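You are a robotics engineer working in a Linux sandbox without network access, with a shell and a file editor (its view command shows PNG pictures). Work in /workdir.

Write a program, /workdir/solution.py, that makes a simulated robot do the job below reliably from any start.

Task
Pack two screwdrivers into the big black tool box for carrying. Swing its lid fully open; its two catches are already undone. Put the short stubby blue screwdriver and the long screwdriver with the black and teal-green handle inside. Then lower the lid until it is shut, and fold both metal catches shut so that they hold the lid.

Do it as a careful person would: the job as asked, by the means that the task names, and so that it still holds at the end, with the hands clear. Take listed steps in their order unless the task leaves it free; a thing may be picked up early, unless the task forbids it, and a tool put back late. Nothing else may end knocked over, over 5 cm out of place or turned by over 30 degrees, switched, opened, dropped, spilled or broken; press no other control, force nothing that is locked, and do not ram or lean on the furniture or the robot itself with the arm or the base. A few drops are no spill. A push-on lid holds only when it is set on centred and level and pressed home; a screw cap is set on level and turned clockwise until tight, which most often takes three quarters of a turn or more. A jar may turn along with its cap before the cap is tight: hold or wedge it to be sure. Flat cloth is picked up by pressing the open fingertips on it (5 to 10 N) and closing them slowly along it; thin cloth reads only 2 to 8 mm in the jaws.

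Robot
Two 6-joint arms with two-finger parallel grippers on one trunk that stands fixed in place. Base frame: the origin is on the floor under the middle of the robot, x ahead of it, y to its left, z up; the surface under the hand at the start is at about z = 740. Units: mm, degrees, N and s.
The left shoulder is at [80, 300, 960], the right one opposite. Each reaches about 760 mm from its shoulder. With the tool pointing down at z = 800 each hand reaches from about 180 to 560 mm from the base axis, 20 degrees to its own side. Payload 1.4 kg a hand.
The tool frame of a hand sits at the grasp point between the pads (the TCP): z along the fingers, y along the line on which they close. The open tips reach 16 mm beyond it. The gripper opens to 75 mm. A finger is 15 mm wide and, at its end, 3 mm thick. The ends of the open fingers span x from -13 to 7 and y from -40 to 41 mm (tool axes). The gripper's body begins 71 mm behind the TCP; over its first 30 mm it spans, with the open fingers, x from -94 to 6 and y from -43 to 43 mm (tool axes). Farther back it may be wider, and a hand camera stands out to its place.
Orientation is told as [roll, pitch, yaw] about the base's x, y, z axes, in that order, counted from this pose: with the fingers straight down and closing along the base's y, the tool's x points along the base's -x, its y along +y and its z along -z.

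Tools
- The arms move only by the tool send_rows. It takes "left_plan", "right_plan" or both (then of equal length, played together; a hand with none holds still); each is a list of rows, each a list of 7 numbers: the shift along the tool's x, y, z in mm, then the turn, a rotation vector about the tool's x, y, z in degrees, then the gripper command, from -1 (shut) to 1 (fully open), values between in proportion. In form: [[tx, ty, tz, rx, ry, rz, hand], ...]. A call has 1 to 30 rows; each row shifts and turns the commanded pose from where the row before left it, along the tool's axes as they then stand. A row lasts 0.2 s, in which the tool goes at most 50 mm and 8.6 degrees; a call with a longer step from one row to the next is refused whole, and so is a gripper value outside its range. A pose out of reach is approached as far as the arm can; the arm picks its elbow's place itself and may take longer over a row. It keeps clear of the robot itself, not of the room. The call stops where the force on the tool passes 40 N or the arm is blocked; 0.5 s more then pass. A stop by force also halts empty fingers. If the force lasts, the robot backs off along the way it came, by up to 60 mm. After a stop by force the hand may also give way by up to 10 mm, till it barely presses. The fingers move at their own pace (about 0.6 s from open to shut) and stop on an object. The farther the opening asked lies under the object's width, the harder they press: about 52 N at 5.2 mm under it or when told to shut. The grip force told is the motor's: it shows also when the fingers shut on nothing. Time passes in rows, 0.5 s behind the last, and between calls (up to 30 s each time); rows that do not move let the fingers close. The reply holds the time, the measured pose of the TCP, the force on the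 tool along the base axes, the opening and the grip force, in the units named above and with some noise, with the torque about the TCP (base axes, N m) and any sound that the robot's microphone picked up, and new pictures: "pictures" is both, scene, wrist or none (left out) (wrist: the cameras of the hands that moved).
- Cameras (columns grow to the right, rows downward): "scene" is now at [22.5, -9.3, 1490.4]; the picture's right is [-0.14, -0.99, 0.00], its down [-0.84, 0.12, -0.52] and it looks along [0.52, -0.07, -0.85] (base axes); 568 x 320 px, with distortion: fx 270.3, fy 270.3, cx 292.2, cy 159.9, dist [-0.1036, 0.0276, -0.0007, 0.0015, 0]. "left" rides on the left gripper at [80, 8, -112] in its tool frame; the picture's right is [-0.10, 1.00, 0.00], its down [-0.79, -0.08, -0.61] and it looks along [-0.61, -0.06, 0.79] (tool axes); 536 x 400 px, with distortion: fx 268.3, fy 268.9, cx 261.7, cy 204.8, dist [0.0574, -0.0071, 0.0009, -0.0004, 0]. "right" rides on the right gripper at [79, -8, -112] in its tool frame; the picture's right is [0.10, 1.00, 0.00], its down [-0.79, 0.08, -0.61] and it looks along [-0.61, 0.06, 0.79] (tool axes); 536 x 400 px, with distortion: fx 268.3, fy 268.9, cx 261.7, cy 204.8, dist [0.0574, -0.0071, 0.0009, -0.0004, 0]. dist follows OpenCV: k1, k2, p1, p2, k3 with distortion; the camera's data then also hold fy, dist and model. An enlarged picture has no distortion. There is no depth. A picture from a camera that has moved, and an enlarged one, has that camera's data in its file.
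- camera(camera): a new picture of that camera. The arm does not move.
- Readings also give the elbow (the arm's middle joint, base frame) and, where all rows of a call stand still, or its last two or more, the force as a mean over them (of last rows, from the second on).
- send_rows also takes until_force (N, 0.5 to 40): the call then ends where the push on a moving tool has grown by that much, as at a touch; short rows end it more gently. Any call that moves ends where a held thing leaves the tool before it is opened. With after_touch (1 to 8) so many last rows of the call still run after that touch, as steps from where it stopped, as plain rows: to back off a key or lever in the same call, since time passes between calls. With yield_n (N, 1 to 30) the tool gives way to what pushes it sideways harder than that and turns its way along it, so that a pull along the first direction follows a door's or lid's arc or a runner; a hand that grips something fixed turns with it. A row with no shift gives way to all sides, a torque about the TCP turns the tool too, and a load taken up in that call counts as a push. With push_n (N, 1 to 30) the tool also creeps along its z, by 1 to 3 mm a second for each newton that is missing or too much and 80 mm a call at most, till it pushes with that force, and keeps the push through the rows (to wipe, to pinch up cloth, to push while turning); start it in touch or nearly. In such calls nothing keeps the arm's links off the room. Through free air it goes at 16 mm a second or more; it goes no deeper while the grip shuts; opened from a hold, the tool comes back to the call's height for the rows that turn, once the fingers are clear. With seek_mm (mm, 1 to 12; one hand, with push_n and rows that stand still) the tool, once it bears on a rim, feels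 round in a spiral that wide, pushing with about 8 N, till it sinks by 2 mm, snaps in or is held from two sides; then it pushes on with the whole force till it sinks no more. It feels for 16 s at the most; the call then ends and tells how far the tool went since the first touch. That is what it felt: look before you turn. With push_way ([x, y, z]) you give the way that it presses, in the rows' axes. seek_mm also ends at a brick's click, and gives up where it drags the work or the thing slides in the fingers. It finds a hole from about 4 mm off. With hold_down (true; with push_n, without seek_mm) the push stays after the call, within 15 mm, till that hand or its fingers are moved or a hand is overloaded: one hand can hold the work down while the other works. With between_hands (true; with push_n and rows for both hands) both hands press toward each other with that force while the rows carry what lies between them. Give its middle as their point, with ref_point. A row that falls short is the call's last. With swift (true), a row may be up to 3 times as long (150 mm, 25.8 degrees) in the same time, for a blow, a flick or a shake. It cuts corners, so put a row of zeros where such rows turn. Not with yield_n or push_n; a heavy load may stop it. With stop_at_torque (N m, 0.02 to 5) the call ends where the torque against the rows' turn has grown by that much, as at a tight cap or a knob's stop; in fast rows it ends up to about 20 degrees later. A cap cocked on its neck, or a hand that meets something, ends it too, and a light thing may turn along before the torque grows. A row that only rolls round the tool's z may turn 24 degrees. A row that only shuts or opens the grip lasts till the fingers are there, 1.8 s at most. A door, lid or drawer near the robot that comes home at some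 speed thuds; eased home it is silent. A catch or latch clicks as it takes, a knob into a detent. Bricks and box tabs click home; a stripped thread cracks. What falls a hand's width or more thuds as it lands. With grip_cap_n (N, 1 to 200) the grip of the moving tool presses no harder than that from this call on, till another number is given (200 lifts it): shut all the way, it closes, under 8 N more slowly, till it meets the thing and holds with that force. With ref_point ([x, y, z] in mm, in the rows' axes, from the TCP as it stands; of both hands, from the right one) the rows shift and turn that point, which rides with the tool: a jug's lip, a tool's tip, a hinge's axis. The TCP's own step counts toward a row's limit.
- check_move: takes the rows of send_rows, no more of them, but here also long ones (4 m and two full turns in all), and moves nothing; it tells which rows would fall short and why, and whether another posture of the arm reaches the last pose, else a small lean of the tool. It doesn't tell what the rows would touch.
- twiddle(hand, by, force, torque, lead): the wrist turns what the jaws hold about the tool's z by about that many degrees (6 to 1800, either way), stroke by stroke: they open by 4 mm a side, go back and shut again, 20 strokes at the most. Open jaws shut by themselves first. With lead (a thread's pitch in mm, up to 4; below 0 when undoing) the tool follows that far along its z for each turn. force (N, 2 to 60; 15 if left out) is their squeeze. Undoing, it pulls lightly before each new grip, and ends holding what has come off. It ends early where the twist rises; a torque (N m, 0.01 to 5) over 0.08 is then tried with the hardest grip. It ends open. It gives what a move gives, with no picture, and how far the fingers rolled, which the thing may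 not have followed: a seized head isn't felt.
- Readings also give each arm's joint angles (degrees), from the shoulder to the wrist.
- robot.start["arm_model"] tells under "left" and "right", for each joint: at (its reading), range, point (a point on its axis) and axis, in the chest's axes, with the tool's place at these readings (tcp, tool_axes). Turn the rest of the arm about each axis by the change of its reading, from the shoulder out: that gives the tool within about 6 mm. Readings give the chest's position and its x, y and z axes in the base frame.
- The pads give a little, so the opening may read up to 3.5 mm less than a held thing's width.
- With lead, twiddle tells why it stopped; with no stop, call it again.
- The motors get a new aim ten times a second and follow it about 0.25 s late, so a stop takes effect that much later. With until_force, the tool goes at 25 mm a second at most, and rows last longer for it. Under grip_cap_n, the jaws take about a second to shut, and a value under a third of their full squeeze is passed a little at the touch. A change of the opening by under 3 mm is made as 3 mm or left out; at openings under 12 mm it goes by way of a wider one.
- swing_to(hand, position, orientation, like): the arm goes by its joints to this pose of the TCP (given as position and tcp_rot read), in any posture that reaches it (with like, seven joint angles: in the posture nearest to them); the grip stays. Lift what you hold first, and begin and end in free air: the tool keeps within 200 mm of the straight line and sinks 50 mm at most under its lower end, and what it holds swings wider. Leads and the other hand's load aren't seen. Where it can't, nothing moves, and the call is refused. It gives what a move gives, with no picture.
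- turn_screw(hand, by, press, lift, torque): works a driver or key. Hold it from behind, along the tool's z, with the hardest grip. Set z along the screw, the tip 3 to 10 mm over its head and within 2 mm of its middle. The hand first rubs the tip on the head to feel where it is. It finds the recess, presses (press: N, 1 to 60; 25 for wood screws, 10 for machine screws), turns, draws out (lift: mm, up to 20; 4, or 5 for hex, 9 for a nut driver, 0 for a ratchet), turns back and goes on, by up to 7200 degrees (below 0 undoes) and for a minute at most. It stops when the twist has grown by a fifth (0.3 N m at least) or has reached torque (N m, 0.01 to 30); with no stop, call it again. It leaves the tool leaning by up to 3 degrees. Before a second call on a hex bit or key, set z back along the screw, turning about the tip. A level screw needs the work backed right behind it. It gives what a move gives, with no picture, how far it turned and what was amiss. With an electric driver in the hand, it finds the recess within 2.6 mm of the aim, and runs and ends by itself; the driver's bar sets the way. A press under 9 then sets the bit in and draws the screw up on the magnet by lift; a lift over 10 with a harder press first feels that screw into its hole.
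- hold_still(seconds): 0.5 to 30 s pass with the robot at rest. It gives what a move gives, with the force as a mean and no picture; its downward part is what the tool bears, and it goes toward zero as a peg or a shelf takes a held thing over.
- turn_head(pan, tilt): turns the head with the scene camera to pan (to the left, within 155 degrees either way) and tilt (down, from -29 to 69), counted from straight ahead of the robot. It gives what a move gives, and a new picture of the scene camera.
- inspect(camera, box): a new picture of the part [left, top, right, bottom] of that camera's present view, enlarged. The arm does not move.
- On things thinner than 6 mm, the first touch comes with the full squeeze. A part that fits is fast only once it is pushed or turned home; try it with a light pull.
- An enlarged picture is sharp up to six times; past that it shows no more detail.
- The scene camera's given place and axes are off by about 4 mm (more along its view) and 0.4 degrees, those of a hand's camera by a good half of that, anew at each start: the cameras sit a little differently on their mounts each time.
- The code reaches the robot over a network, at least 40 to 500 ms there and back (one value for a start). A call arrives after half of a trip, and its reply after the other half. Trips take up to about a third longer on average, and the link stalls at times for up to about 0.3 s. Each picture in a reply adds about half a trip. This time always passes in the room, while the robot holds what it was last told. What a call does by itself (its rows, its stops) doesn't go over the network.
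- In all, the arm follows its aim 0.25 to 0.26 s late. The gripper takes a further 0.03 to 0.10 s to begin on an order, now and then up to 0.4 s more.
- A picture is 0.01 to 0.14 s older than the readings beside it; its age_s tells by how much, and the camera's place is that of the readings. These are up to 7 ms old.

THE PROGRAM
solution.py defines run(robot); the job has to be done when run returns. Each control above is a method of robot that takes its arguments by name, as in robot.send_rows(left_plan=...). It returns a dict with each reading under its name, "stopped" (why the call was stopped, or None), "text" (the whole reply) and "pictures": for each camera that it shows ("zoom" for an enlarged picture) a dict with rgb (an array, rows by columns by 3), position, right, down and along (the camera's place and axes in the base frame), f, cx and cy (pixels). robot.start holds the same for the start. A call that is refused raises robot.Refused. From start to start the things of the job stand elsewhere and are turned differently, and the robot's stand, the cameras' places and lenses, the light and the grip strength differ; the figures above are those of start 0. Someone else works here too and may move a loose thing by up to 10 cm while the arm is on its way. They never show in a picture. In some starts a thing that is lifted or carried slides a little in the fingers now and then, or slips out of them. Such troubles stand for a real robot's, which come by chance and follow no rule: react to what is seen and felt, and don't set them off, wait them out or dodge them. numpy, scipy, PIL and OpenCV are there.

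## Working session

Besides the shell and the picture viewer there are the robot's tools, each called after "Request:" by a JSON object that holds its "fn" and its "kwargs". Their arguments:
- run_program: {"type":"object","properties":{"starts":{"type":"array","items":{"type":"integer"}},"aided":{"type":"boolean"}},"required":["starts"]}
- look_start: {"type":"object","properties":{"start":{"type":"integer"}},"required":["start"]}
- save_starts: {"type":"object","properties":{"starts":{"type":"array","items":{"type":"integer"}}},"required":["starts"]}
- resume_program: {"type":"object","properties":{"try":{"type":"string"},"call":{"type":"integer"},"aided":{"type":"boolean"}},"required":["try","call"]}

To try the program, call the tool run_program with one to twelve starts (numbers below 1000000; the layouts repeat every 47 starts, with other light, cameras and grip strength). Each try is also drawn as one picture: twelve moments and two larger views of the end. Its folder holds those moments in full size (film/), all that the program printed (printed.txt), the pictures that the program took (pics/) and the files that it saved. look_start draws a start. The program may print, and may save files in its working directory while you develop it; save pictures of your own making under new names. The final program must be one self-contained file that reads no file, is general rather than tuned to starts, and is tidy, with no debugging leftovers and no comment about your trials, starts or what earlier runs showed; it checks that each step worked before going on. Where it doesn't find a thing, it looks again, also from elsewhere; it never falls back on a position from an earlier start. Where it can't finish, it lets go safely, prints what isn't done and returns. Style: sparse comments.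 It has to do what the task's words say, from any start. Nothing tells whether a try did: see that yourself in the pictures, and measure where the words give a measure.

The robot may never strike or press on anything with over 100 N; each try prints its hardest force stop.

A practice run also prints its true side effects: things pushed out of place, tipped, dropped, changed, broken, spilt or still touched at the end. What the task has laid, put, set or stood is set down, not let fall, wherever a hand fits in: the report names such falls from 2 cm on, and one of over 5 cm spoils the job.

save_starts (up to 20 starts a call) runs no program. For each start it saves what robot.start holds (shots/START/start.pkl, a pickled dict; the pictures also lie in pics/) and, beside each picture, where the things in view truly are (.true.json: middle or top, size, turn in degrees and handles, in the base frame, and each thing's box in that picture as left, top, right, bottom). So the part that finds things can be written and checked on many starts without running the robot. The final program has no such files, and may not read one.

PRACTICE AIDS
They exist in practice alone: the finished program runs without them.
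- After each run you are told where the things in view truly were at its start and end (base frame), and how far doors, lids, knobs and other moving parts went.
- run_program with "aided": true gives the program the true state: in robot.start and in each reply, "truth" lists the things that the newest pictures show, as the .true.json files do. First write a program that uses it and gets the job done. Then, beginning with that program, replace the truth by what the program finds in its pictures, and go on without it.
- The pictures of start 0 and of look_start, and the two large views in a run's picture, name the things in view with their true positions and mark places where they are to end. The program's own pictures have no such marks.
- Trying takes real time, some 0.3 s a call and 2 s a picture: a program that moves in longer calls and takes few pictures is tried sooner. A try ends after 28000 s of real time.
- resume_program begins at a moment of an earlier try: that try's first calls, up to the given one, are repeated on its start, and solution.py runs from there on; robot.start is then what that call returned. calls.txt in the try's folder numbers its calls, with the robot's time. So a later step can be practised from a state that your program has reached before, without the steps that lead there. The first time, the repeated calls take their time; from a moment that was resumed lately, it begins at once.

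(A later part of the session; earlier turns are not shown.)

```bash
cd /workdir && cat src/c_arm.py src/d_plan.py
```

```text
# ---------------------------------------------------------------- motion

LEVER = np.radians([550, 550, 400, 280, 220, 130])


def joint_line(a, b, step):
    return np.linspace(a, b, 2 + int(norm((b - a) * LEVER) / step))


def find_path(kin, start, goal, free):
    """A path through joint space from two trees grown toward each other, then shortened."""
    def clear(a, b):
        return free(joint_line(a, b, 12)).all()

    if clear(start, goal):
        return [start, goal]
    rng = np.random.default_rng(0)
    trees = [[[start]], [[goal]]]

    def grow(tree, toward, most):
        branch = min(tree, key=lambda path: norm((path[-1] - toward) * LEVER))
        line = joint_line(branch[-1], toward, 12)[1:]
        good = np.append(free(line[:most]), False).argmin()
        if good:
            tree.append(branch + [line[good - 1]])
        return good, good == len(line)

    for k in range(1500):
        mine, other = trees[k % 2], trees[1 - k % 2]
        sample = start + rng.random() * (goal - start) + rng.normal(size=6) * [12, 25, 30, 30, 20, 30]
        if grow(mine, np.clip(sample, kin.low, kin.high), 12)[0] and grow(other, mine[-1][-1], None)[1]:
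            path = trees[0][-1] + trees[1][-1][::-1]
            break
    else:
        return None
    for _ in range(2):
        points = np.concatenate([joint_line(a, b, 40) for a, b in zip(path, path[1:])])
        path, i = [points[0]], 0
        while i < len(points) - 1:
            i = next((j for j in range(len(points) - 1, i + 1, -1) if clear(points[i], points[j])), i + 1)
            path.append(points[i])
        path = path[::-1]
    return path


class Arm:
    def __init__(self, robot, side):
        self.robot, self.side = robot, side
        self.kin = Kinematics(robot.start, side)
        self.opening, self.load, self.clicks = 75.0, np.zeros((0, 4)), 0
        self.read(robot.start)
        self.aim = self.p, self.R

    def read(self, reply):
        self.reply = reply
        self.p = np.array(reply[self.side + "_position"], float) - self.kin.DROOP
        self.R = Rotation.from_euler("xyz", reply[self.side + "_tcp_rot"], degrees=True).as_matrix() @ DOWN
        self.width = reply[self.side + "_grip_width"]
        self.q = self.kin.inverse(self.p, self.R)[0]

    def shape(self):
        return np.concatenate([hand_balls(self.width), self.load])

    def rows(self, poses, openings, step, spin):
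        """Rows that take the command through the poses, each with the pose that it leads to."""
        rows, (p, R) = [], self.aim
        for (p1, R1), opening in zip(poses, openings):
            shift, twist = p1 - p, rotvec(R.T @ R1)
            n = max(1, int(np.ceil(max(norm(shift) / step, norm(twist) / spin))))
            for _ in range(n):
                row = [*map(float, R.T @ shift / n), *map(float, twist / n), float(opening / 37.5 - 1)]
                p, R = p + shift / n, R @ from_rotvec(twist / n)
                rows.append((row, (p, R)))
        return rows

    def send(self, rows, **options):
        """Sends the rows and notes where they leave the command. Tells whether all of them ran."""
        reply = self.robot.send_rows(**{self.side + "_plan": [row for row, _ in rows]}, pictures="none", **options)
        self.read(reply)
        self.clicks += "click" in reply["text"]
        short = re.search(r"out of reach.*?row (\d+)", reply["text"])
        if reply["stopped"]:
            self.aim = self.p, self.R
        elif short:
            done = min(int(short.group(1)) - 1, len(rows))
            self.aim = rows[done - 1][1] if done else self.aim
        else:
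            self.aim = rows[-1][1]
        trace(self, rows[-1][1])  # DEV
        return not (reply["stopped"] or short)

    def play(self, poses, step=30.0, spin=6.0, openings=None, **options):
        openings = openings or [self.opening] * len(poses)
        rows, self.opening = self.rows(poses, openings, step, spin), openings[-1]
        return all(self.send(rows[i:i + 30], **options) for i in range(0, len(rows), 30))

    def set_opening(self, opening, **options):
        self.play([self.aim] * 5, openings=[opening] * 5, **options)

    def follow(self, q, step, spin, forces=np.zeros(3)):
        """Goes through joint angles, each commanded a little beyond to make up for friction and load."""
        lead = self.kin.FRICTION * np.tanh((q - np.r_[[self.q], [self.q], q][:-2]) / 0.2)
        lead += self.kin.give(q, np.zeros(3), np.array(forces))
        poses = list(zip(*self.kin.command(q + lead)))
        if not self.play(poses + poses[-1:], step, spin):
            raise Trouble(f"the {self.side} arm was stopped on its way")

    def glide(self, poses, **options):
        """Goes through the poses, about one a row."""
        self.follow(self.kin.inverse(*map(np.array, zip(*poses)))[0], 30.0, 6.0, **options)

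    def line(self, p, R=None, step=12.0):
        twist = np.zeros(3) if R is None else rotvec(R @ self.R.T)
        n = 1 + int(max(norm(p - self.p) / step, norm(twist) / 4))
        self.glide([(self.p + (p - self.p) * t, from_rotvec(twist * t) @ self.R) for t in np.arange(1, n + 1) / n])

    def settle(self, p, R, within=4.0, tries=2):
        """Pushes the command on until the soft joints rest at the pose."""
        goal, friction = self.kin.inverse(p, R)[0], self.kin.FRICTION
        for _ in range(tries):
            if norm(p - self.p) < within and norm(rotvec(R @ self.R.T)) < within:
                break
            miss, lead = goal - self.q, self.kin.inverse(*self.aim)[0] - self.q
            way = np.sign(miss)
            lead = np.where(np.abs(miss) > 0.12, way * np.clip(lead * way, friction, 3 * friction), lead)
            self.play([self.kin.command(goal + lead)] * 2)

    def travel(self, p, R, blocks, margin=22.0):
        goal, room = self.kin.inverse(p, R)
        if room < -2:
            raise Trouble(f"the {self.side} arm does not reach")
        start, shape = np.clip(self.q, self.kin.low + 0.5, self.kin.high - 0.5), self.shape()
        ends = np.array([start, goal])
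        end_room = self.kin.room(ends) - 0.5
        end_gaps = [gaps(self.kin.balls(ends, shape), [block]) - 1 for block in blocks]

        def free(q):
            away = np.linalg.norm((q[:, None] - ends) * LEVER, axis=-1)
            balls = self.kin.balls(q, shape)
            good = self.kin.room(q) > np.minimum(6, (end_room + 0.02 * away).min(1))
            for block, end_gap in zip(blocks, end_gaps):
                good &= gaps(balls, [block]) > np.minimum(margin, (end_gap + 0.05 * away).min(1))
            return good

        path = find_path(self.kin, start, goal, free)
        if path is None:
            raise Trouble(f"no clear way for the {self.side} arm")
        q = np.concatenate([np.r_[joint_line(a, b, 30)[1:], [b]] for a, b in zip(path, path[1:])])
        self.follow(q, 40.0, 7.0)


# ---------------------------------------------------------------- choosing poses

def slab(height):
    return Block("table", np.zeros(3), np.eye(3), [150, -1000, 0], [1300, 1000, TABLE + height])


def shortfall(gap, want=20.0):
    return np.maximum(want - gap, 0) ** 2 / want


def strain(kin, poses, opening, blocks, spare=None):
    """A cost that grows as stacks of poses near the joints' limits or come close to the blocks."""
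    solved = [kin.inverse(p, R) for p, R in poses]
    room = np.min([room for _, room in solved], 0)
    cost = shortfall(room, 10) + 10 * np.maximum(2 - room, 0) + 500.0 * (room < -5)
    near = room >= -5
    balls = kin.balls(np.array([q[near] for q, _ in solved]), hand_balls(opening))
    for name in sorted({block.name for block in blocks}):
        cost[near] += shortfall(gaps(balls, [block for block in blocks if block.name == name], spare).min(0))
    return cost


def lowest(R, balls):
    return (R[..., 2, :] @ balls[:, :3].T - balls[:, 3]).min(-1)


class Rest:
    """Where a hand waits, clear of the lid's swing."""

    def __init__(self, kin, box, wall):
        blocks = [block for lid in (0.0, 55.0, box.OPEN) for block in box.with_lid(lid).blocks()]

        def cost(*values):
            x, out, tilt = self.values = values
            q, room = kin.inverse(*self.pose(kin))
            balls = kin.balls(q, hand_balls(75))
            return (shortfall(room, 15) + shortfall(gaps(balls, blocks), 70) + shortfall(gaps(balls, [wall]), 30)
                    + 0.01 * np.abs(x - 300) + 0.02 * np.abs(out - 20) + 0.01 * np.abs(tilt - 10))

        self.values, self.cost = search(cost, (210, 340), (-70, 110), (-15, 20), samples=300, rounds=4)

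    def pose(self, kin):
        x, out, tilt = self.values
        y = kin.base[1] + np.sign(kin.base[1]) * out
        return np.stack(np.broadcast_arrays(x, y, TABLE + 210), -1), straddle(0, tilt, 0)


class Lookout:
    """From where a hand's camera has a clear view of a spot."""
    CAMERA = np.array([80.0, 0.0, -112.0])

    def __init__(self, kin, spot, blocks):
        def cost(*values):
            yaw, tilt, lean, distance = self.values = values
            p, R = self.pose(spot)
            sight = spot + np.linspace(0.1, 1, 20)[:, None, None] * (p + R @ self.CAMERA - spot)
            clear = np.min([block.distance(sight) for block in blocks], (0, 1))
            return (strain(kin, [(p, R)], 75, blocks + [slab(70)]) + shortfall(clear, 30)
                    + 0.002 * ((tilt - 20) ** 2 + lean ** 2) + 0.0005 * yaw ** 2 + 0.001 * (distance - 160) ** 2)

        self.values, self.cost = search(cost, (-50, 70), (0, 55), (-35, 35), (130, 230), samples=500, rounds=5)

    def pose(self, spot):
        yaw, tilt, lean, distance = self.values
        R = straddle(yaw, tilt, lean)
        return spot - np.asarray(distance)[..., None] * R[..., 2], R


class BarGrip:
    """How a hand holds the lid's carrying bar all along the lid's swing."""
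    OPENING, HOVER = 44.0, 55.0

    def __init__(self, kin, box, fixed):
        def cost(*values):
            place, _, first, last = self.values = values
            total = 0.015 * np.abs(place) + 0.004 * first ** 2 + 0.004 * (last - box.OPEN) ** 2
            for lid in (0.0, 25.0, 50.0, 75.0, box.OPEN):
                p, R, hover = self.pose(box, lid)
                at_rest = lid in (0, box.OPEN)
                total = total + strain(kin, [(p, R), (hover, R)][:1 + at_rest], self.OPENING if at_rest else 14,
                                       box.with_lid(lid).blocks() + fixed + [slab(55)],
                                       {"bar": FINGERS, "lid": FINGERS})
            return total

        self.values, self.cost = search(cost, (-46, 30), (10, 58), (-20, 42), (45, 115), samples=1000, rounds=6)

    def pose(self, box, lid):
        place, tilt, first, last = self.values
        p = box.on_lid(np.stack(np.broadcast_arrays(place, 0.0, box.BAR - 2), -1), lid)
        lean = box.side * (first + (last - first) * lid / box.OPEN)
        return p, straddle(box.yaw, tilt, lean), p - self.HOVER * straddle(box.yaw, 25, lean)[..., 2]

    def widest(self, box):
        """How far the jaws can stand open at the bar without a fingertip meeting the lid."""
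        p, R, _ = self.pose(box, box.lid)
        return next((opening for opening in (62.0, 56.0, 50.0)
                     if box.solids()[0].distance(p + hand_balls(opening)[:TIPS, :3] @ R.T).min() > 2), self.OPENING)


class Pick:
    """How a hand takes a lying screwdriver, and from where it comes."""
    OPENING, HOVER, TILTS = 54.0, 65.0, (18, 28, 37, 45)
    CRAMPED, HOPELESS = 22.0, 150.0

    def __init__(self, kin, driver, tilt, grasp, blocks):
        self.tilt, self.grasp = tilt, grasp
        self.back = 180.0 * (np.cos(np.radians(driver.yaw - 15)) < -0.2)

        def cost(*values):
            skew, lean, _ = self.values = values
            p, R, hover = self.pose(driver)
            return 0.008 * skew ** 2 + 0.015 * lean ** 2 + strain(
                kin, [(p, R), (hover, R)], self.OPENING, blocks + [slab(18)], {"table": FINGERS})

        self.values, self.cost = search(cost, (-driver.SKEW, driver.SKEW), (-25, 25), (0, 2), samples=400, rounds=4)

    def pose(self, driver):
        skew, lean, steep = self.values
        R = straddle(driver.yaw + self.back + skew, self.tilt, lean)
        rise = 2 - driver.RADIUS - lowest(R, hand_balls(30)[:TIPS])
        p = driver.origin + self.grasp * driver.axes[:, 0] + np.multiply.outer(rise, UP)
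        return p, R, p + self.HOVER * unit(np.multiply.outer(steep, UP) - R[..., 2])


class Put:
    """How a held screwdriver is laid on the box's floor. hold is the hand's pose in its frame."""
    OPENING = 42.0

    def __init__(self, kin, box, kind, hold, blocks):
        self.kind, self.hold = kind, hold
        back = 180.0 * (hold[1][0, 0] > 0)

        def cost(*values):
            self.values = values
            p, R, hover, (origin, axes) = self.pose(box)
            poses = [(p + t * (hover - p), R) for t in (0, 0.3, 0.65, 1)]
            load = np.array([kind.balls(origin + q - p, axes) for q, _ in poses])
            fall = origin[:, 2] - (TABLE + box.FLOOR + kind.RADIUS)
            outside = np.maximum(np.abs(box.local(origin)[:, :2]) - [180, 80], 0).sum(1)
            return (strain(kin, poses, self.OPENING, blocks + [slab(-4)], {"table": FINGERS}) + 0.03 * fall ** 2
                    + shortfall(gaps(load, blocks).min(0)) + 0.001 * values[2] ** 2 + 20 * outside)

        self.values, self.cost = search(cost, (back - kind.TURN, back + kind.TURN), kind.PITCH, (-45, 45),
                                        (-175, 50), (-70, 70), (0, 70), samples=5000)

    def pose(self, box):
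        yaw, pitch, roll, along, across, retreat = self.values
        axes = posed(box.yaw + yaw, pitch, roll)
        offset, R = axes @ self.hold[0], axes @ self.hold[1]
        low = np.minimum(lowest(axes, self.kind.balls(np.zeros(3), np.eye(3))),
                         offset[..., 2] + lowest(R, hand_balls(30)[:TIPS]))
        origin = box.at(np.stack([along, across, box.FLOOR - low], -1))
        hover = origin + offset + (box.RIM + 22) * UP - np.multiply.outer(retreat, box.along)
        return origin + offset, R, hover, (origin, axes)


class Pinch:
    """How a hand folds a catch up with shut fingers, then squeezes it home against the lid's top."""
    OPENING, CLEAR = 75.0, 15.0
    EASY, STRAINED = 2.0, 14.0
    FOLD = [(176, 90), (142, 84), (129, 98), (120, 111), (114, 119), (140, 150)]

    def __init__(self, kin, box, k, blocks):
        self.k = k
        spare = {"lid": FINGERS, "body": TIPS, f"catch{k}": FINGERS}

        def cost(*values):
            slope, tilt, skew, shift = self.values = values
            p, R, hover = self.pose(box)
            fold = [(place, R) for place in self.fold(box)[::2]]
            return (strain(kin, [(p, R), (hover, R)], self.OPENING, blocks, spare)
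                    + 0.5 * strain(kin, fold, 0, blocks, spare)
                    + 0.01 * (slope - 38) ** 2 + 0.001 * tilt ** 2 + 0.015 * skew ** 2 + 0.03 * (shift + 10) ** 2)

        self.values, self.cost = search(cost, (28, 48), (-20, 58), (-22, 22), (-18, -6), samples=1000, rounds=6)

    def axes(self, box):
        slope, tilt, skew, _ = self.values
        return posed(box.yaw, 0, -box.side * slope) @ straddle(skew, tilt, 0)

    def tips(self, box, opening):
        """The fingertips' corners that meet the lid and the catch, in the tool frame."""
        return [np.array([7.0, way * box.side * opening / 2, 16.0]) for way in (-1, 1)]

    def pose(self, box):
        R = self.axes(box)
        on_lid, on_catch = (R @ tip @ box.axes for tip in self.tips(box, self.OPENING))
        p = box.at(np.stack([Box.CATCHES[self.k] + self.values[3] - on_catch[..., 0],
                             Box.CATCH_FACE + self.CLEAR - on_catch[..., 1], Box.TOP - on_lid[..., 2]], -1))
        return p, R, p + 32 * UP + 16 * box.front

    def fold(self, box):
        tip = self.axes(box) @ self.tips(box, 0)[0]
        along = Box.CATCHES[self.k] + self.values[3]
        return [box.at(np.stack(np.broadcast_arrays(along, *point), -1)) - tip for point in self.FOLD]

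    def opening_at(self, box, height):
        """The opening at which the outer fingertip has slid up the catch to this height."""
        return (Box.TOP - height) / abs(self.axes(box)[2, 1])
```

```bash
cd /workdir && cat src/f_job.py; cat devtrace.py; cat mk.sh sm.sh hi.sh
```

```text
# ---------------------------------------------------------------- the job

NO_LOAD = np.zeros((0, 4))


class Job:
    BAR_AIMS = (0, 14, -14, 26, -26)
    CATCH_AIMS = [(0, 0), (-14, 4), (14, 4), (0, -8), (0, 10), (-24, -4), (24, -4)]
    SQUEEZES = [(65, 134, 0), (85, 139, -8), (110, 139, 8), (135, 139, 0)]  # lead, last height, place along

    def __init__(self, robot):
        self.robot = robot
        self.left, self.right = Arm(robot, "left"), Arm(robot, "right")
        self.eyes = Eyes(robot, (self.left, self.right))
        self.box = self.wall = self.front_arm = self.back_arm = None
        self.touched_at, self.drift = None, np.zeros(3)
        self.grip, self.bar_misses, self.bar_offsets = None, 0, {}
        self.drivers, self.held, self.astray = {}, None, set()
        self.catches, self.catch_misses = [Box.CATCH_OPEN] * 2, 0

    # ------------------------------------------------------------ looking and getting about

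    def survey(self):
        if self.wall is None:
            bound = self.eyes.right_bound(self.right)
            self.wall = Block("wall", np.zeros(3), np.eye(3), [230, -1000, 0], [1300, bound, 1130])
            log('bound', bound)  # DEV
        self.box = self.eyes.find_box()
        self.front_arm, self.back_arm = (self.left, self.right)[::self.box.side]
        for kind in Stubby, Long:
            self.locate(kind)

    def note_box(self, box):
        """Takes the box's new place, and sums up how far the robot itself has shifted it."""
        if self.touched_at is not None:
            self.drift, self.touched_at = self.drift + box.origin - self.touched_at, None
        self.box = box
        return box

    def look_at_box(self, *lids):
        seen = self.eyes.follow_box(self.box, lids or (0.0, Box.OPEN))
        if not seen:
            self.eyes.turn_head()
            seen = self.eyes.follow_box(self.box, (0.0, 35.0, 70.0, Box.OPEN))
        if not seen:
            self.withdraw()
            raise Trouble("the box cannot be made out")
        return self.note_box(seen)

    def confirm_box(self, planned):
        box = self.look_at_box(planned.lid)
        if norm(box.origin - planned.origin) > 18 or abs(box.yaw - planned.yaw) > 5 or abs(box.lid - planned.lid) > 9:
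            raise Trouble("the box has been moved")
        return box

    def look_for(self, kind, spot):
        lookout = Lookout(self.right.kin, spot, self.box.blocks(self.catches) + [self.wall])
        log('lookout', spot, lookout.cost, lookout.values)  # DEV
        if lookout.cost < 40:
            with suppress(Trouble):
                self.travel(self.right, *lookout.pose(spot))
                return self.eyes.sight_driver(self.right, kind, self.box, self.drivers.get(kind))
        return None

    def locate(self, kind):
        """Finds a screwdriver with the head's camera, or else with the hand's from a row of places."""
        last = self.drivers.get(kind)
        driver = self.eyes.find_driver(kind, self.box, last)
        if not driver:
            self.withdraw()
            driver = self.eyes.find_driver(kind, self.look_at_box(), last)
        spots = [last.origin] if last else []
        spots += [self.box.at([along, 0, 20]) for along in (-110, 40) if self.box.lid > 90]
        spots += [self.box.origin + [x, y, 15] for y in (-190, -320) for x in (-60, -220, 80)]
        for spot in spots:
            driver = driver or self.look_for(kind, spot)
        if not driver:
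            raise Trouble(f"the {kind.NAME} is nowhere to be seen")
        log('located', kind.NAME, drivererr(driver))  # DEV
        self.drivers[kind] = driver
        self.astray.discard(kind)
        return driver

    def travel(self, arm, p, R):
        other = self.left if arm is self.right else self.right
        balls = other.kin.balls(other.q, other.shape())[:-6]
        hand = Block("hand", np.zeros(3), np.eye(3), (balls[:, :3] - balls[:, 3:]).min(0),
                     (balls[:, :3] + balls[:, 3:]).max(0))
        arm.travel(p, R, self.box.blocks(self.catches) + [self.wall, slab(60), hand])
        arm.settle(p, R)

    def park(self, arm):
        p, R = Rest(arm.kin, self.box, self.wall).pose(arm.kin)
        if norm(p - arm.p) > 30:
            self.travel(arm, p, R)

    def withdraw(self):
        for arm in self.left, self.right:
            self.park(arm)

    # ------------------------------------------------------------ lid

    def take_bar(self, farthest):
        arm, planned = self.back_arm, self.box
        self.empty_hand()
        self.park(self.front_arm)
        self.grip = grip = BarGrip(arm.kin, farthest, [self.wall])
        log('grip', grip.cost, grip.values, grip.widest(planned))  # DEV
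        arm.set_opening(grip.widest(planned), grip_cap_n=200)
        _, R, hover = grip.pose(planned, planned.lid)
        aim = self.bar_offsets.get(planned.lid > 50, 0.0) + self.BAR_AIMS[self.bar_misses % len(self.BAR_AIMS)]
        aside = aim * planned.side * R[:, 1]
        self.travel(arm, hover + aside, R)
        box = self.confirm_box(planned)
        p, R, hover = grip.pose(box, box.lid)
        self.eyes.wrist(arm)  # DEV
        self.touched_at = box.origin
        arm.line(p + aside + 0.5 * (hover - p), R)
        arm.line(p + aside, R, 6)
        arm.settle(p + aside, R, 6, 1)
        arm.set_opening(0, grip_cap_n=12)
        self.bar_misses = 0 if self.holds_bar() else self.bar_misses + 1
        if self.bar_misses:
            self.leave_bar()
            raise Trouble("the hand missed the lid's bar")

    def holds_bar(self):
        return 9 < self.back_arm.width < 22

    def leave_bar(self):
        arm = self.back_arm
        arm.play([(arm.p, arm.R)], step=3)
        p, R, hover = self.grip.pose(self.box, self.box.lid)
        if self.holds_bar():
            self.bar_offsets[self.box.lid > 50] = np.clip(self.box.side * R[:, 1] @ (arm.p - p), -25, 25)
            log('bar offsets', self.bar_offsets, arm.p - p)  # DEV
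        arm.set_opening(self.grip.OPENING - 8, grip_cap_n=200)
        arm.line(arm.p + 1.2 * (hover - p))

    def sweep(self, goal):
        """Leads the held bar along its arc, a little beyond the goal and slowly at the end."""
        arm, box = self.back_arm, self.box
        offset = arm.p - self.grip.pose(box, box.lid)[0]
        log('offset', offset)  # DEV
        way, span = np.sign(goal - box.lid), abs(goal - box.lid)
        angles = goal + way * np.r_[np.arange(-span, -12, 1.2), np.arange(-min(span, 12), 4, 0.6)]
        poses = [(p + offset, R) for p, R, _ in (self.grip.pose(box, lid) for lid in angles)]
        reached, self.touched_at = 0, box.origin
        for _ in range(3):
            with suppress(Trouble):
                arm.glide(poses[reached:], forces=[box.lifting_force(lid) for lid in angles[reached:]])
                reached = -1
                break
            reached = int(np.argmin([norm(p - arm.p) for p, _ in poses]))
            if not self.holds_bar():
                break
        self.box = box.with_lid(np.clip(angles[reached], 0, box.OPEN))

    def swing_lid(self, goal):
        if abs(self.look_at_box().lid - goal) < 4:
            return
        self.take_bar(self.box)
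        for _ in range(3):
            self.sweep(goal)
            seen = self.box.lid > 50 and self.holds_bar() and self.eyes.follow_box(self.box, (self.box.lid,))
            if not seen or abs(self.note_box(seen).lid - goal) < 4:
                break
        self.leave_bar()
        if abs(self.look_at_box().lid - goal) > 4:
            raise Trouble(f"the lid stands at {self.box.lid:.0f} degrees")

    def open_lid(self):
        for kind in self.drivers:
            self.make_room(kind)
        self.swing_lid(Box.OPEN)

    def slide_box(self, shift):
        """Draws the shut box by its bar along the table."""
        self.take_bar(max(self.box, self.box.shifted(shift), key=lambda box: box.x))
        arm, steps = self.back_arm, np.linspace(0, 1, 2 + int(norm(shift) / 5))
        try:
            arm.glide([(arm.p + t * shift, arm.R) for t in steps], forces=[5.5 * unit(shift)] * len(steps))
            self.box = self.box.shifted(shift)
        finally:
            self.leave_bar()
        self.park(arm)
        self.look_at_box(0.0)

    # ------------------------------------------------------------ screwdrivers

    def around(self, box, kind):
        """What stands in the way of handling this screwdriver."""
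        return box.blocks() + [self.wall] + [d.block(8) for other, d in self.drivers.items() if other is not kind]

    def picks(self, driver, box):
        blocks = self.around(box, type(driver))
        picks = [Pick(self.right.kin, driver, tilt, grasp, blocks) for tilt in Pick.TILTS for grasp in driver.GRASPS]
        return sorted(picks, key=lambda pick: pick.cost)

    def plan_put(self, driver, p, R):
        return Put(self.right.kin, self.box, type(driver), driver.hold(p, R), self.around(self.box, type(driver)))

    def plan_transfer(self, driver):
        best, least = None, np.inf
        for pick in self.picks(driver, self.box):
            if pick.cost < least:
                cost = pick.cost + self.plan_put(driver, *pick.pose(driver)[:2]).cost
                best, least = (pick, cost) if cost < least else (best, least)
        return best

    def make_room(self, kind):
        """Lays a screwdriver a little aside if the open lid would bar the way to it."""
        self.empty_hand()
        driver = self.locate(kind) if kind in self.astray else self.drivers[kind]
        opened = self.box.with_lid(Box.OPEN)
        cramped = self.picks(driver, opened)[0].cost
        if self.box.holds(driver.origin) or cramped < Pick.CRAMPED:
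            return
        self.withdraw()
        table = self.eyes.map_table(driver.origin[:2] - 200, driver.origin[:2] + 260)
        table.forget(driver.beads(), 12)
        shifts = [np.array([x, y, 0.0]) for x in range(-90, 31, 30) for y in range(-90, 91, 15)]
        free = [shift for shift in shifts if table.is_bare(driver.shifted(shift).footprint(), 6)]
        costs = [self.picks(driver.shifted(shift), opened)[0].cost + 0.05 * norm(shift) for shift in free]
        log('room', cramped, len(free), min(costs + [1e3]), free[int(np.argmin(costs))] if free else None)  # DEV
        if not free or min(costs) > 0.7 * cramped:
            return
        self.swing_lid(0.0)
        self.take(kind, lambda driver: self.picks(driver, self.box)[0])
        self.lay_aside(free[int(np.argmin(costs))])
        self.park(self.right)
        self.locate(kind)

    def take(self, kind, choose):
        """Picks a screwdriver off the table. Keeps its pose as the jaws shut, with the hand's."""
        arm, driver = self.right, self.drivers[kind]
        pick = choose(driver)
        log('pick', kind.NAME, pick.cost, pick.tilt, pick.grasp, pick.values)  # DEV
        if pick.cost > Pick.HOPELESS:
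            self.astray.add(kind)
            raise Trouble(f"the hand cannot get at the {kind.NAME}")
        self.park(self.left)
        arm.set_opening(Pick.OPENING, grip_cap_n=200)
        _, R, hover = pick.pose(driver)
        self.travel(arm, hover, R)
        seen = self.eyes.sight_driver(arm, kind, self.box, driver)
        log('sighted', drivererr(seen))  # DEV
        if not seen:
            self.astray.add(kind)
            raise Trouble(f"the {kind.NAME} is not where it was")
        self.drivers[kind] = seen
        if norm((seen.origin - driver.origin)[:2]) > 28 or seen.axes[:, 0] @ driver.axes[:, 0] < 0.97:
            raise Trouble(f"the {kind.NAME} has been moved")
        p, R, hover = pick.pose(seen)
        near = p + 0.4 * (hover - p)
        arm.line(near, R)
        arm.settle(near, R, 3)
        self.astray.add(kind)
        arm.line(p - 4 * UP, R, 5)
        arm.set_opening(0)
        log('grasp miss', arm.p - p)  # DEV
        self.held = seen, arm.p, arm.R
        arm.load = kind.balls(arm.R.T @ (seen.origin - arm.p), arm.R.T @ seen.axes) + [0, 0, 0, 6]
        if not self.holding():
            arm.set_opening(Pick.OPENING)
        arm.line(hover + 10 * UP, R)
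        self.eyes.wrist(arm)  # DEV
        self.check_hold(kind)

    def holding(self):
        if self.right.opening > 0 or not 20 < self.right.width < 42:
            self.held, self.right.load = None, NO_LOAD
        return self.held is not None

    def check_hold(self, kind):
        if not self.holding():
            raise Trouble(f"the {kind.NAME} is not in the hand")

    def set_down(self, driver, p, R, hover):
        """Lowers the held screwdriver to the pose that it has as driver, and lets go."""
        arm, kind = self.right, type(driver)
        arm.line(p + 35 * unit(hover - p), R)
        arm.line(p - 10 * UP, R, 5)
        log('put miss', arm.p - p)  # DEV
        self.check_hold(kind)
        if arm.p[2] > p[2] + 16:
            arm.line(hover, R)
            raise Trouble(f"the {kind.NAME} does not get down to the ground")
        arm.set_opening(Put.OPENING)
        self.drivers[kind], self.held, arm.load = driver, None, NO_LOAD
        arm.line(hover, R)

    def lay_aside(self, shift):
        driver, p, R = self.held
        hover = p + shift + 70 * unit(UP - R[:, 2])
        self.travel(self.right, hover, R)
        self.set_down(driver.shifted(shift), p + shift, R, hover)

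    def empty_hand(self):
        if self.holding():
            self.lay_aside(np.zeros(3))

    def pack(self, kind):
        if self.look_at_box().lid < 90 or not self.holding():
            self.make_room(kind)
            if self.box.holds(self.drivers[kind].origin):
                return
            self.swing_lid(Box.OPEN)
            self.take(kind, self.plan_transfer)
        planned = self.look_at_box(Box.OPEN)
        put = self.plan_put(*self.held)
        log('put', put.cost, put.values)  # DEV
        _, R, hover, _ = put.pose(planned)
        self.travel(self.right, hover, R)
        self.check_hold(kind)
        box = self.confirm_box(planned)
        self.eyes.wrist(self.right)  # DEV
        p, R, hover, laid = put.pose(box)
        self.touched_at = box.origin
        self.set_down(kind(*laid), p, R, hover)
        seen = self.look_for(kind, laid[0]) or self.eyes.find_driver(kind, box, None)
        log('packed', drivererr(seen), box.local(laid[0]), seen and box.local(seen.origin))  # DEV
        if seen and not box.holds(seen.origin):
            raise Trouble(f"the {kind.NAME} is not in the box")
        self.astray.discard(kind)

    # ------------------------------------------------------------ catches

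    def plan_pinch(self, box, k):
        catches = [4.0 if i == k else angle for i, angle in enumerate(self.catches)]
        return Pinch(self.front_arm.kin, box, k, box.blocks(catches) + [self.wall, slab(45)])

    def draw_near(self, k):
        """Slides the box toward the robot as far as it takes to bring a catch within reach."""
        box, costs = self.box, {0: self.plan_pinch(self.box, k).cost}
        bearable = Pinch.EASY if self.catch_misses > 1 else Pinch.STRAINED
        if costs[0] < bearable:
            return
        self.withdraw()
        end = box.at([-box.HALF_LENGTH, 0, 0])[:2]
        table = self.eyes.map_table(end - 160, end + [30, 160])
        for pull in range(20, 121, 20):
            strip = box.at([[-box.HALF_LENGTH - pull, across, 0] for across in range(-90, 91, 15)])
            if pull > 40 and not table.is_bare(np.c_[strip, np.full(len(strip), 8)], 0):
                break
            costs[pull] = self.plan_pinch(box.shifted(-pull * box.along), k).cost
            if costs[pull] < bearable / 2:
                break
        log('pulls', costs)  # DEV
        if min(costs, key=costs.get):
            self.slide_box(-min(costs, key=costs.get) * box.along)

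    def fold_catch(self, k):
        arm = self.front_arm
        self.park(self.back_arm)
        self.look_at_box(0.0)
        self.draw_near(k)
        pinch = self.plan_pinch(self.box, k)
        log('pinch', k, pinch.cost, pinch.values)  # DEV
        arm.set_opening(0, grip_cap_n=200)
        planned, R, clicks = self.box, pinch.axes(self.box), arm.clicks
        self.travel(arm, pinch.fold(planned)[0], R)
        box = self.confirm_box(planned)
        self.eyes.wrist(arm)  # DEV
        self.touched_at = box.origin
        box = box.shifted(box.axes[:, :2] @ self.CATCH_AIMS[self.catch_misses % len(self.CATCH_AIMS)])
        way = [arm.p] + pinch.fold(box)
        arm.glide([(a + t * (b - a), R) for a, b in zip(way, way[1:]) for t in (0.33, 0.67, 1)])
        for lead, height, place in self.SQUEEZES:
            if arm.clicks == clicks:
                self.squeeze(pinch, box.shifted(place * box.along), lead, height)
        if arm.clicks == clicks:
            self.catch_misses += 1
            raise Trouble("the catch does not click")
        self.catches[k] = 0.0

    def squeeze(self, pinch, box, lead, height):
        """Leans on the lid so that the fingertips grip, and shuts the jaws over its edge."""
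        arm = self.front_arm
        p, R, hover = pinch.pose(box)
        arm.line(hover, R)
        arm.set_opening(pinch.OPENING)
        arm.settle(hover, R)
        arm.line(p - 15 * UP, R, 6)
        self.eyes.wrist(arm)  # DEV
        on_lid, on_catch = pinch.tips(box, pinch.OPENING - 20)
        give = arm.kin.give(arm.q, on_lid, -UP) + arm.kin.give(arm.q, on_catch, -0.42 * box.front)
        force = min(lead / norm(arm.kin.forward(arm.q + give)[0] - arm.p), 22.0)
        shares = [0.4, 0.6, 0.8] + [1] * 8 + [0.7, 0.4, 0.1]
        openings = np.interp(range(len(shares)), [3, 8], [pinch.OPENING, pinch.opening_at(box, height) - 2])
        arm.play([arm.kin.command(arm.q + share * force * give) for share in shares], 49, 8.5, list(openings))
        log('squeeze', lead, height, force, arm.clicks)  # DEV
        arm.line(hover, R)

    def restore_box(self):
        self.withdraw()
        self.look_at_box(0.0)
        log('drift', self.drift)  # DEV
        if norm(self.drift) > 28:
            self.slide_box(-self.drift)
            if norm(self.drift) > 32:
                raise Trouble("the box is not back in its place")

    # ------------------------------------------------------------ all in all

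    def persist(self, step, attempts=8):
        for _ in range(attempts):
            try:
                step()
                return True
            except (Trouble, self.robot.Refused) as trouble:
                print(f"Hitch: {trouble}.")
                log('TROUBLE', trouble)  # DEV
        return False

    def let_go(self):
        if self.box is not None:
            self.persist(self.empty_hand, 2)
            self.persist(self.withdraw, 2)


def run(robot):
    job = Job(robot)
    steps = [("finding the box and the screwdrivers", job.survey),
             ("opening the lid", job.open_lid),
             ("packing the stubby screwdriver", lambda: job.pack(Stubby)),
             ("packing the long screwdriver", lambda: job.pack(Long)),
             ("shutting the lid", lambda: job.swing_lid(0.0)),
             ("folding the near catch", lambda: job.fold_catch(0)),
             ("folding the far catch", lambda: job.fold_catch(1)),
             ("leaving the box in its place", job.restore_box),
             ("drawing the hands back", job.withdraw)]
    for i, (_, step) in enumerate(steps):
        if not job.persist(step):
            job.let_go()
            print("Not done: " + "; ".join(name for name, _ in steps[i:]) + ".")
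            return
    print("Both screwdrivers are in the box, its lid is shut and both catches have clicked.")


import pickle
np.set_printoptions(precision=1, suppress=True, linewidth=200)
LOG = open('log.txt', 'w', buffering=1); DATA = open('data.pkl', 'wb', buffering=0); SHOTS = open('shots.pkl', 'wb', buffering=0)
TRUTH = {}
def log(*a): print(*[round(float(x), 1) if isinstance(x, float) else x for x in a], file=LOG)
def tr(reply):
    TRUTH.update({t['name']: t for t in reply.get('truth', [])})
    return TRUTH
def trace(a, pose):
    r = a.reply; T = tr(r); s = ''
    if 'tool box' in T: s += f" box {T['tool box']['centre'][:2]} {T['tool box']['yaw']}"
    for n in ('tool box lid', 'tool box left catch', 'tool box right catch'):
        if n in T: s += f" {T[n]['now']}"
    for n in ('stubby screwdriver', 'screwdriver'):
        if n in T and a.side == 'right' and norm(T[n]['centre'] - a.p) < 150: s += f" {n[:4]}{np.round(T[n]['centre']).astype(int)}{T[n]['yaw']:.0f}/{T[n]['tilt']}"
    skip = ('left_', 'right_', 'chest', 'head', 'time', 'right joints', 'left joints', 'stops so')
    extra = [l for l in r['text'].split('\n') if not l.startswith(skip)]
    DATA.write(pickle.dumps((a.side, pose[0], pose[1], {k: v for k, v in r.items() if k not in ('pictures',)})))
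    log(f"  {a.side[0]} t{r['time_s']} p{np.round(a.p).astype(int)} lag{np.round(a.p-pose[0]).astype(int)} F{np.round(r[a.side+'_ft_force']).astype(int)} w{a.width}{s}", r['stopped'] or '', *extra)
def shot(what, reply, arms):
    SHOTS.write(pickle.dumps(dict(what=what, pics={k: {**p, 'rgb': cv2.imencode('.png', p['rgb'])[1]} for k, p in reply['pictures'].items()}, truth=dict(tr(reply)), q=[a.q for a in arms], width=[a.width for a in arms], p=[a.p for a in arms], R=[a.R for a in arms])))
def truebox(T):
    c = np.array(T['tool box']['centre']); a = np.array(T['tool box left catch']['pivot']); b = np.array(T['tool box right catch']['pivot'])
    d = (b - a) * np.sign((b - a)[0])
    return Box(c[0], c[1], np.degrees(np.arctan2(d[1], d[0])), 1 if (a + b)[1] / 2 > c[1] else -1, T['tool box lid']['now'])
def truedriver(T, kind):
    t = T['stubby screwdriver' if kind is Stubby else 'screwdriver']
    yaw = (t['yaw'] - 90 + 90) % 180 - 90
    return kind(np.array(t['centre']) - (16 if kind is Stubby else 70) * heading(yaw), turn(UP, yaw))

def boxerr(box):
    if 'tool box left catch' not in TRUTH: return ''
    t = truebox(TRUTH); return f"ERR {box.origin[:2] - t.origin[:2]} {box.yaw - t.yaw:.1f} {box.lid - t.lid:.1f}"
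def drivererr(d):
    if not d or 'stubby screwdriver' not in TRUTH: return d and f"{d.origin} {d.yaw:.0f}"
    t = truedriver(TRUTH, type(d)); return f"{d.origin} {d.yaw:.0f} ERR {d.origin - t.origin} {d.yaw - t.yaw:.1f}"
#!/bin/bash
cd /workdir; cat src/[a-d]*.py devtrace.py src/e_eyes.py src/f_job.py "$@" > solution.py
#!/bin/bash
# one-line summary per run
for d in "$@"; do echo -n "${d#runs/} "; grep -E "^(TROUBLE|room|pulls|squeeze|grasp miss|put miss|drift|put |pick |offset)|thud|stopped.*(force|block)" $d/log.txt | sed -E 's/^offset.*/o/; s/^pick \S+ \S+ ([0-9]+).*/pick\1/; s/^put ([0-9]+).*/put\1/; s/^grasp miss \[ *(\S+) +(\S+) +([-0-9]+).*/gz\3/; s/^put miss \[ *(\S+) +(\S+) +([-0-9]+).*/pz\3/; s/^squeeze ([0-9]+) .* ([0-9])$/s\1:\2/; s/^pulls.* ([0-9]+): [^:]*$/pull\1/; s/^  . t([0-9]+).*thud.*/THUD\1/; s/^  . t([0-9]+).*stopped.*/STOP\1/; s/^TROUBLE the (.*)/<\1>/; s/screwdriver //; s/\.[0-9 ] */ /g; s/ +/ /g' | tr '\n' ' '; echo; done
#!/bin/bash
for d in "$@"; do echo "== $d"; grep -vE "^  [lr] t${X:+|$X}" $d/log.txt | sed 's/array//g; s/np.float64//g; s/\(\.[0-9]\)[0-9]*/\1/g; s/\.0\b//g; s/  */ /g; s/\[ /[/g; s/\. /  /g; s/  */ /g' | cut -c1-${W:-130}; done
```

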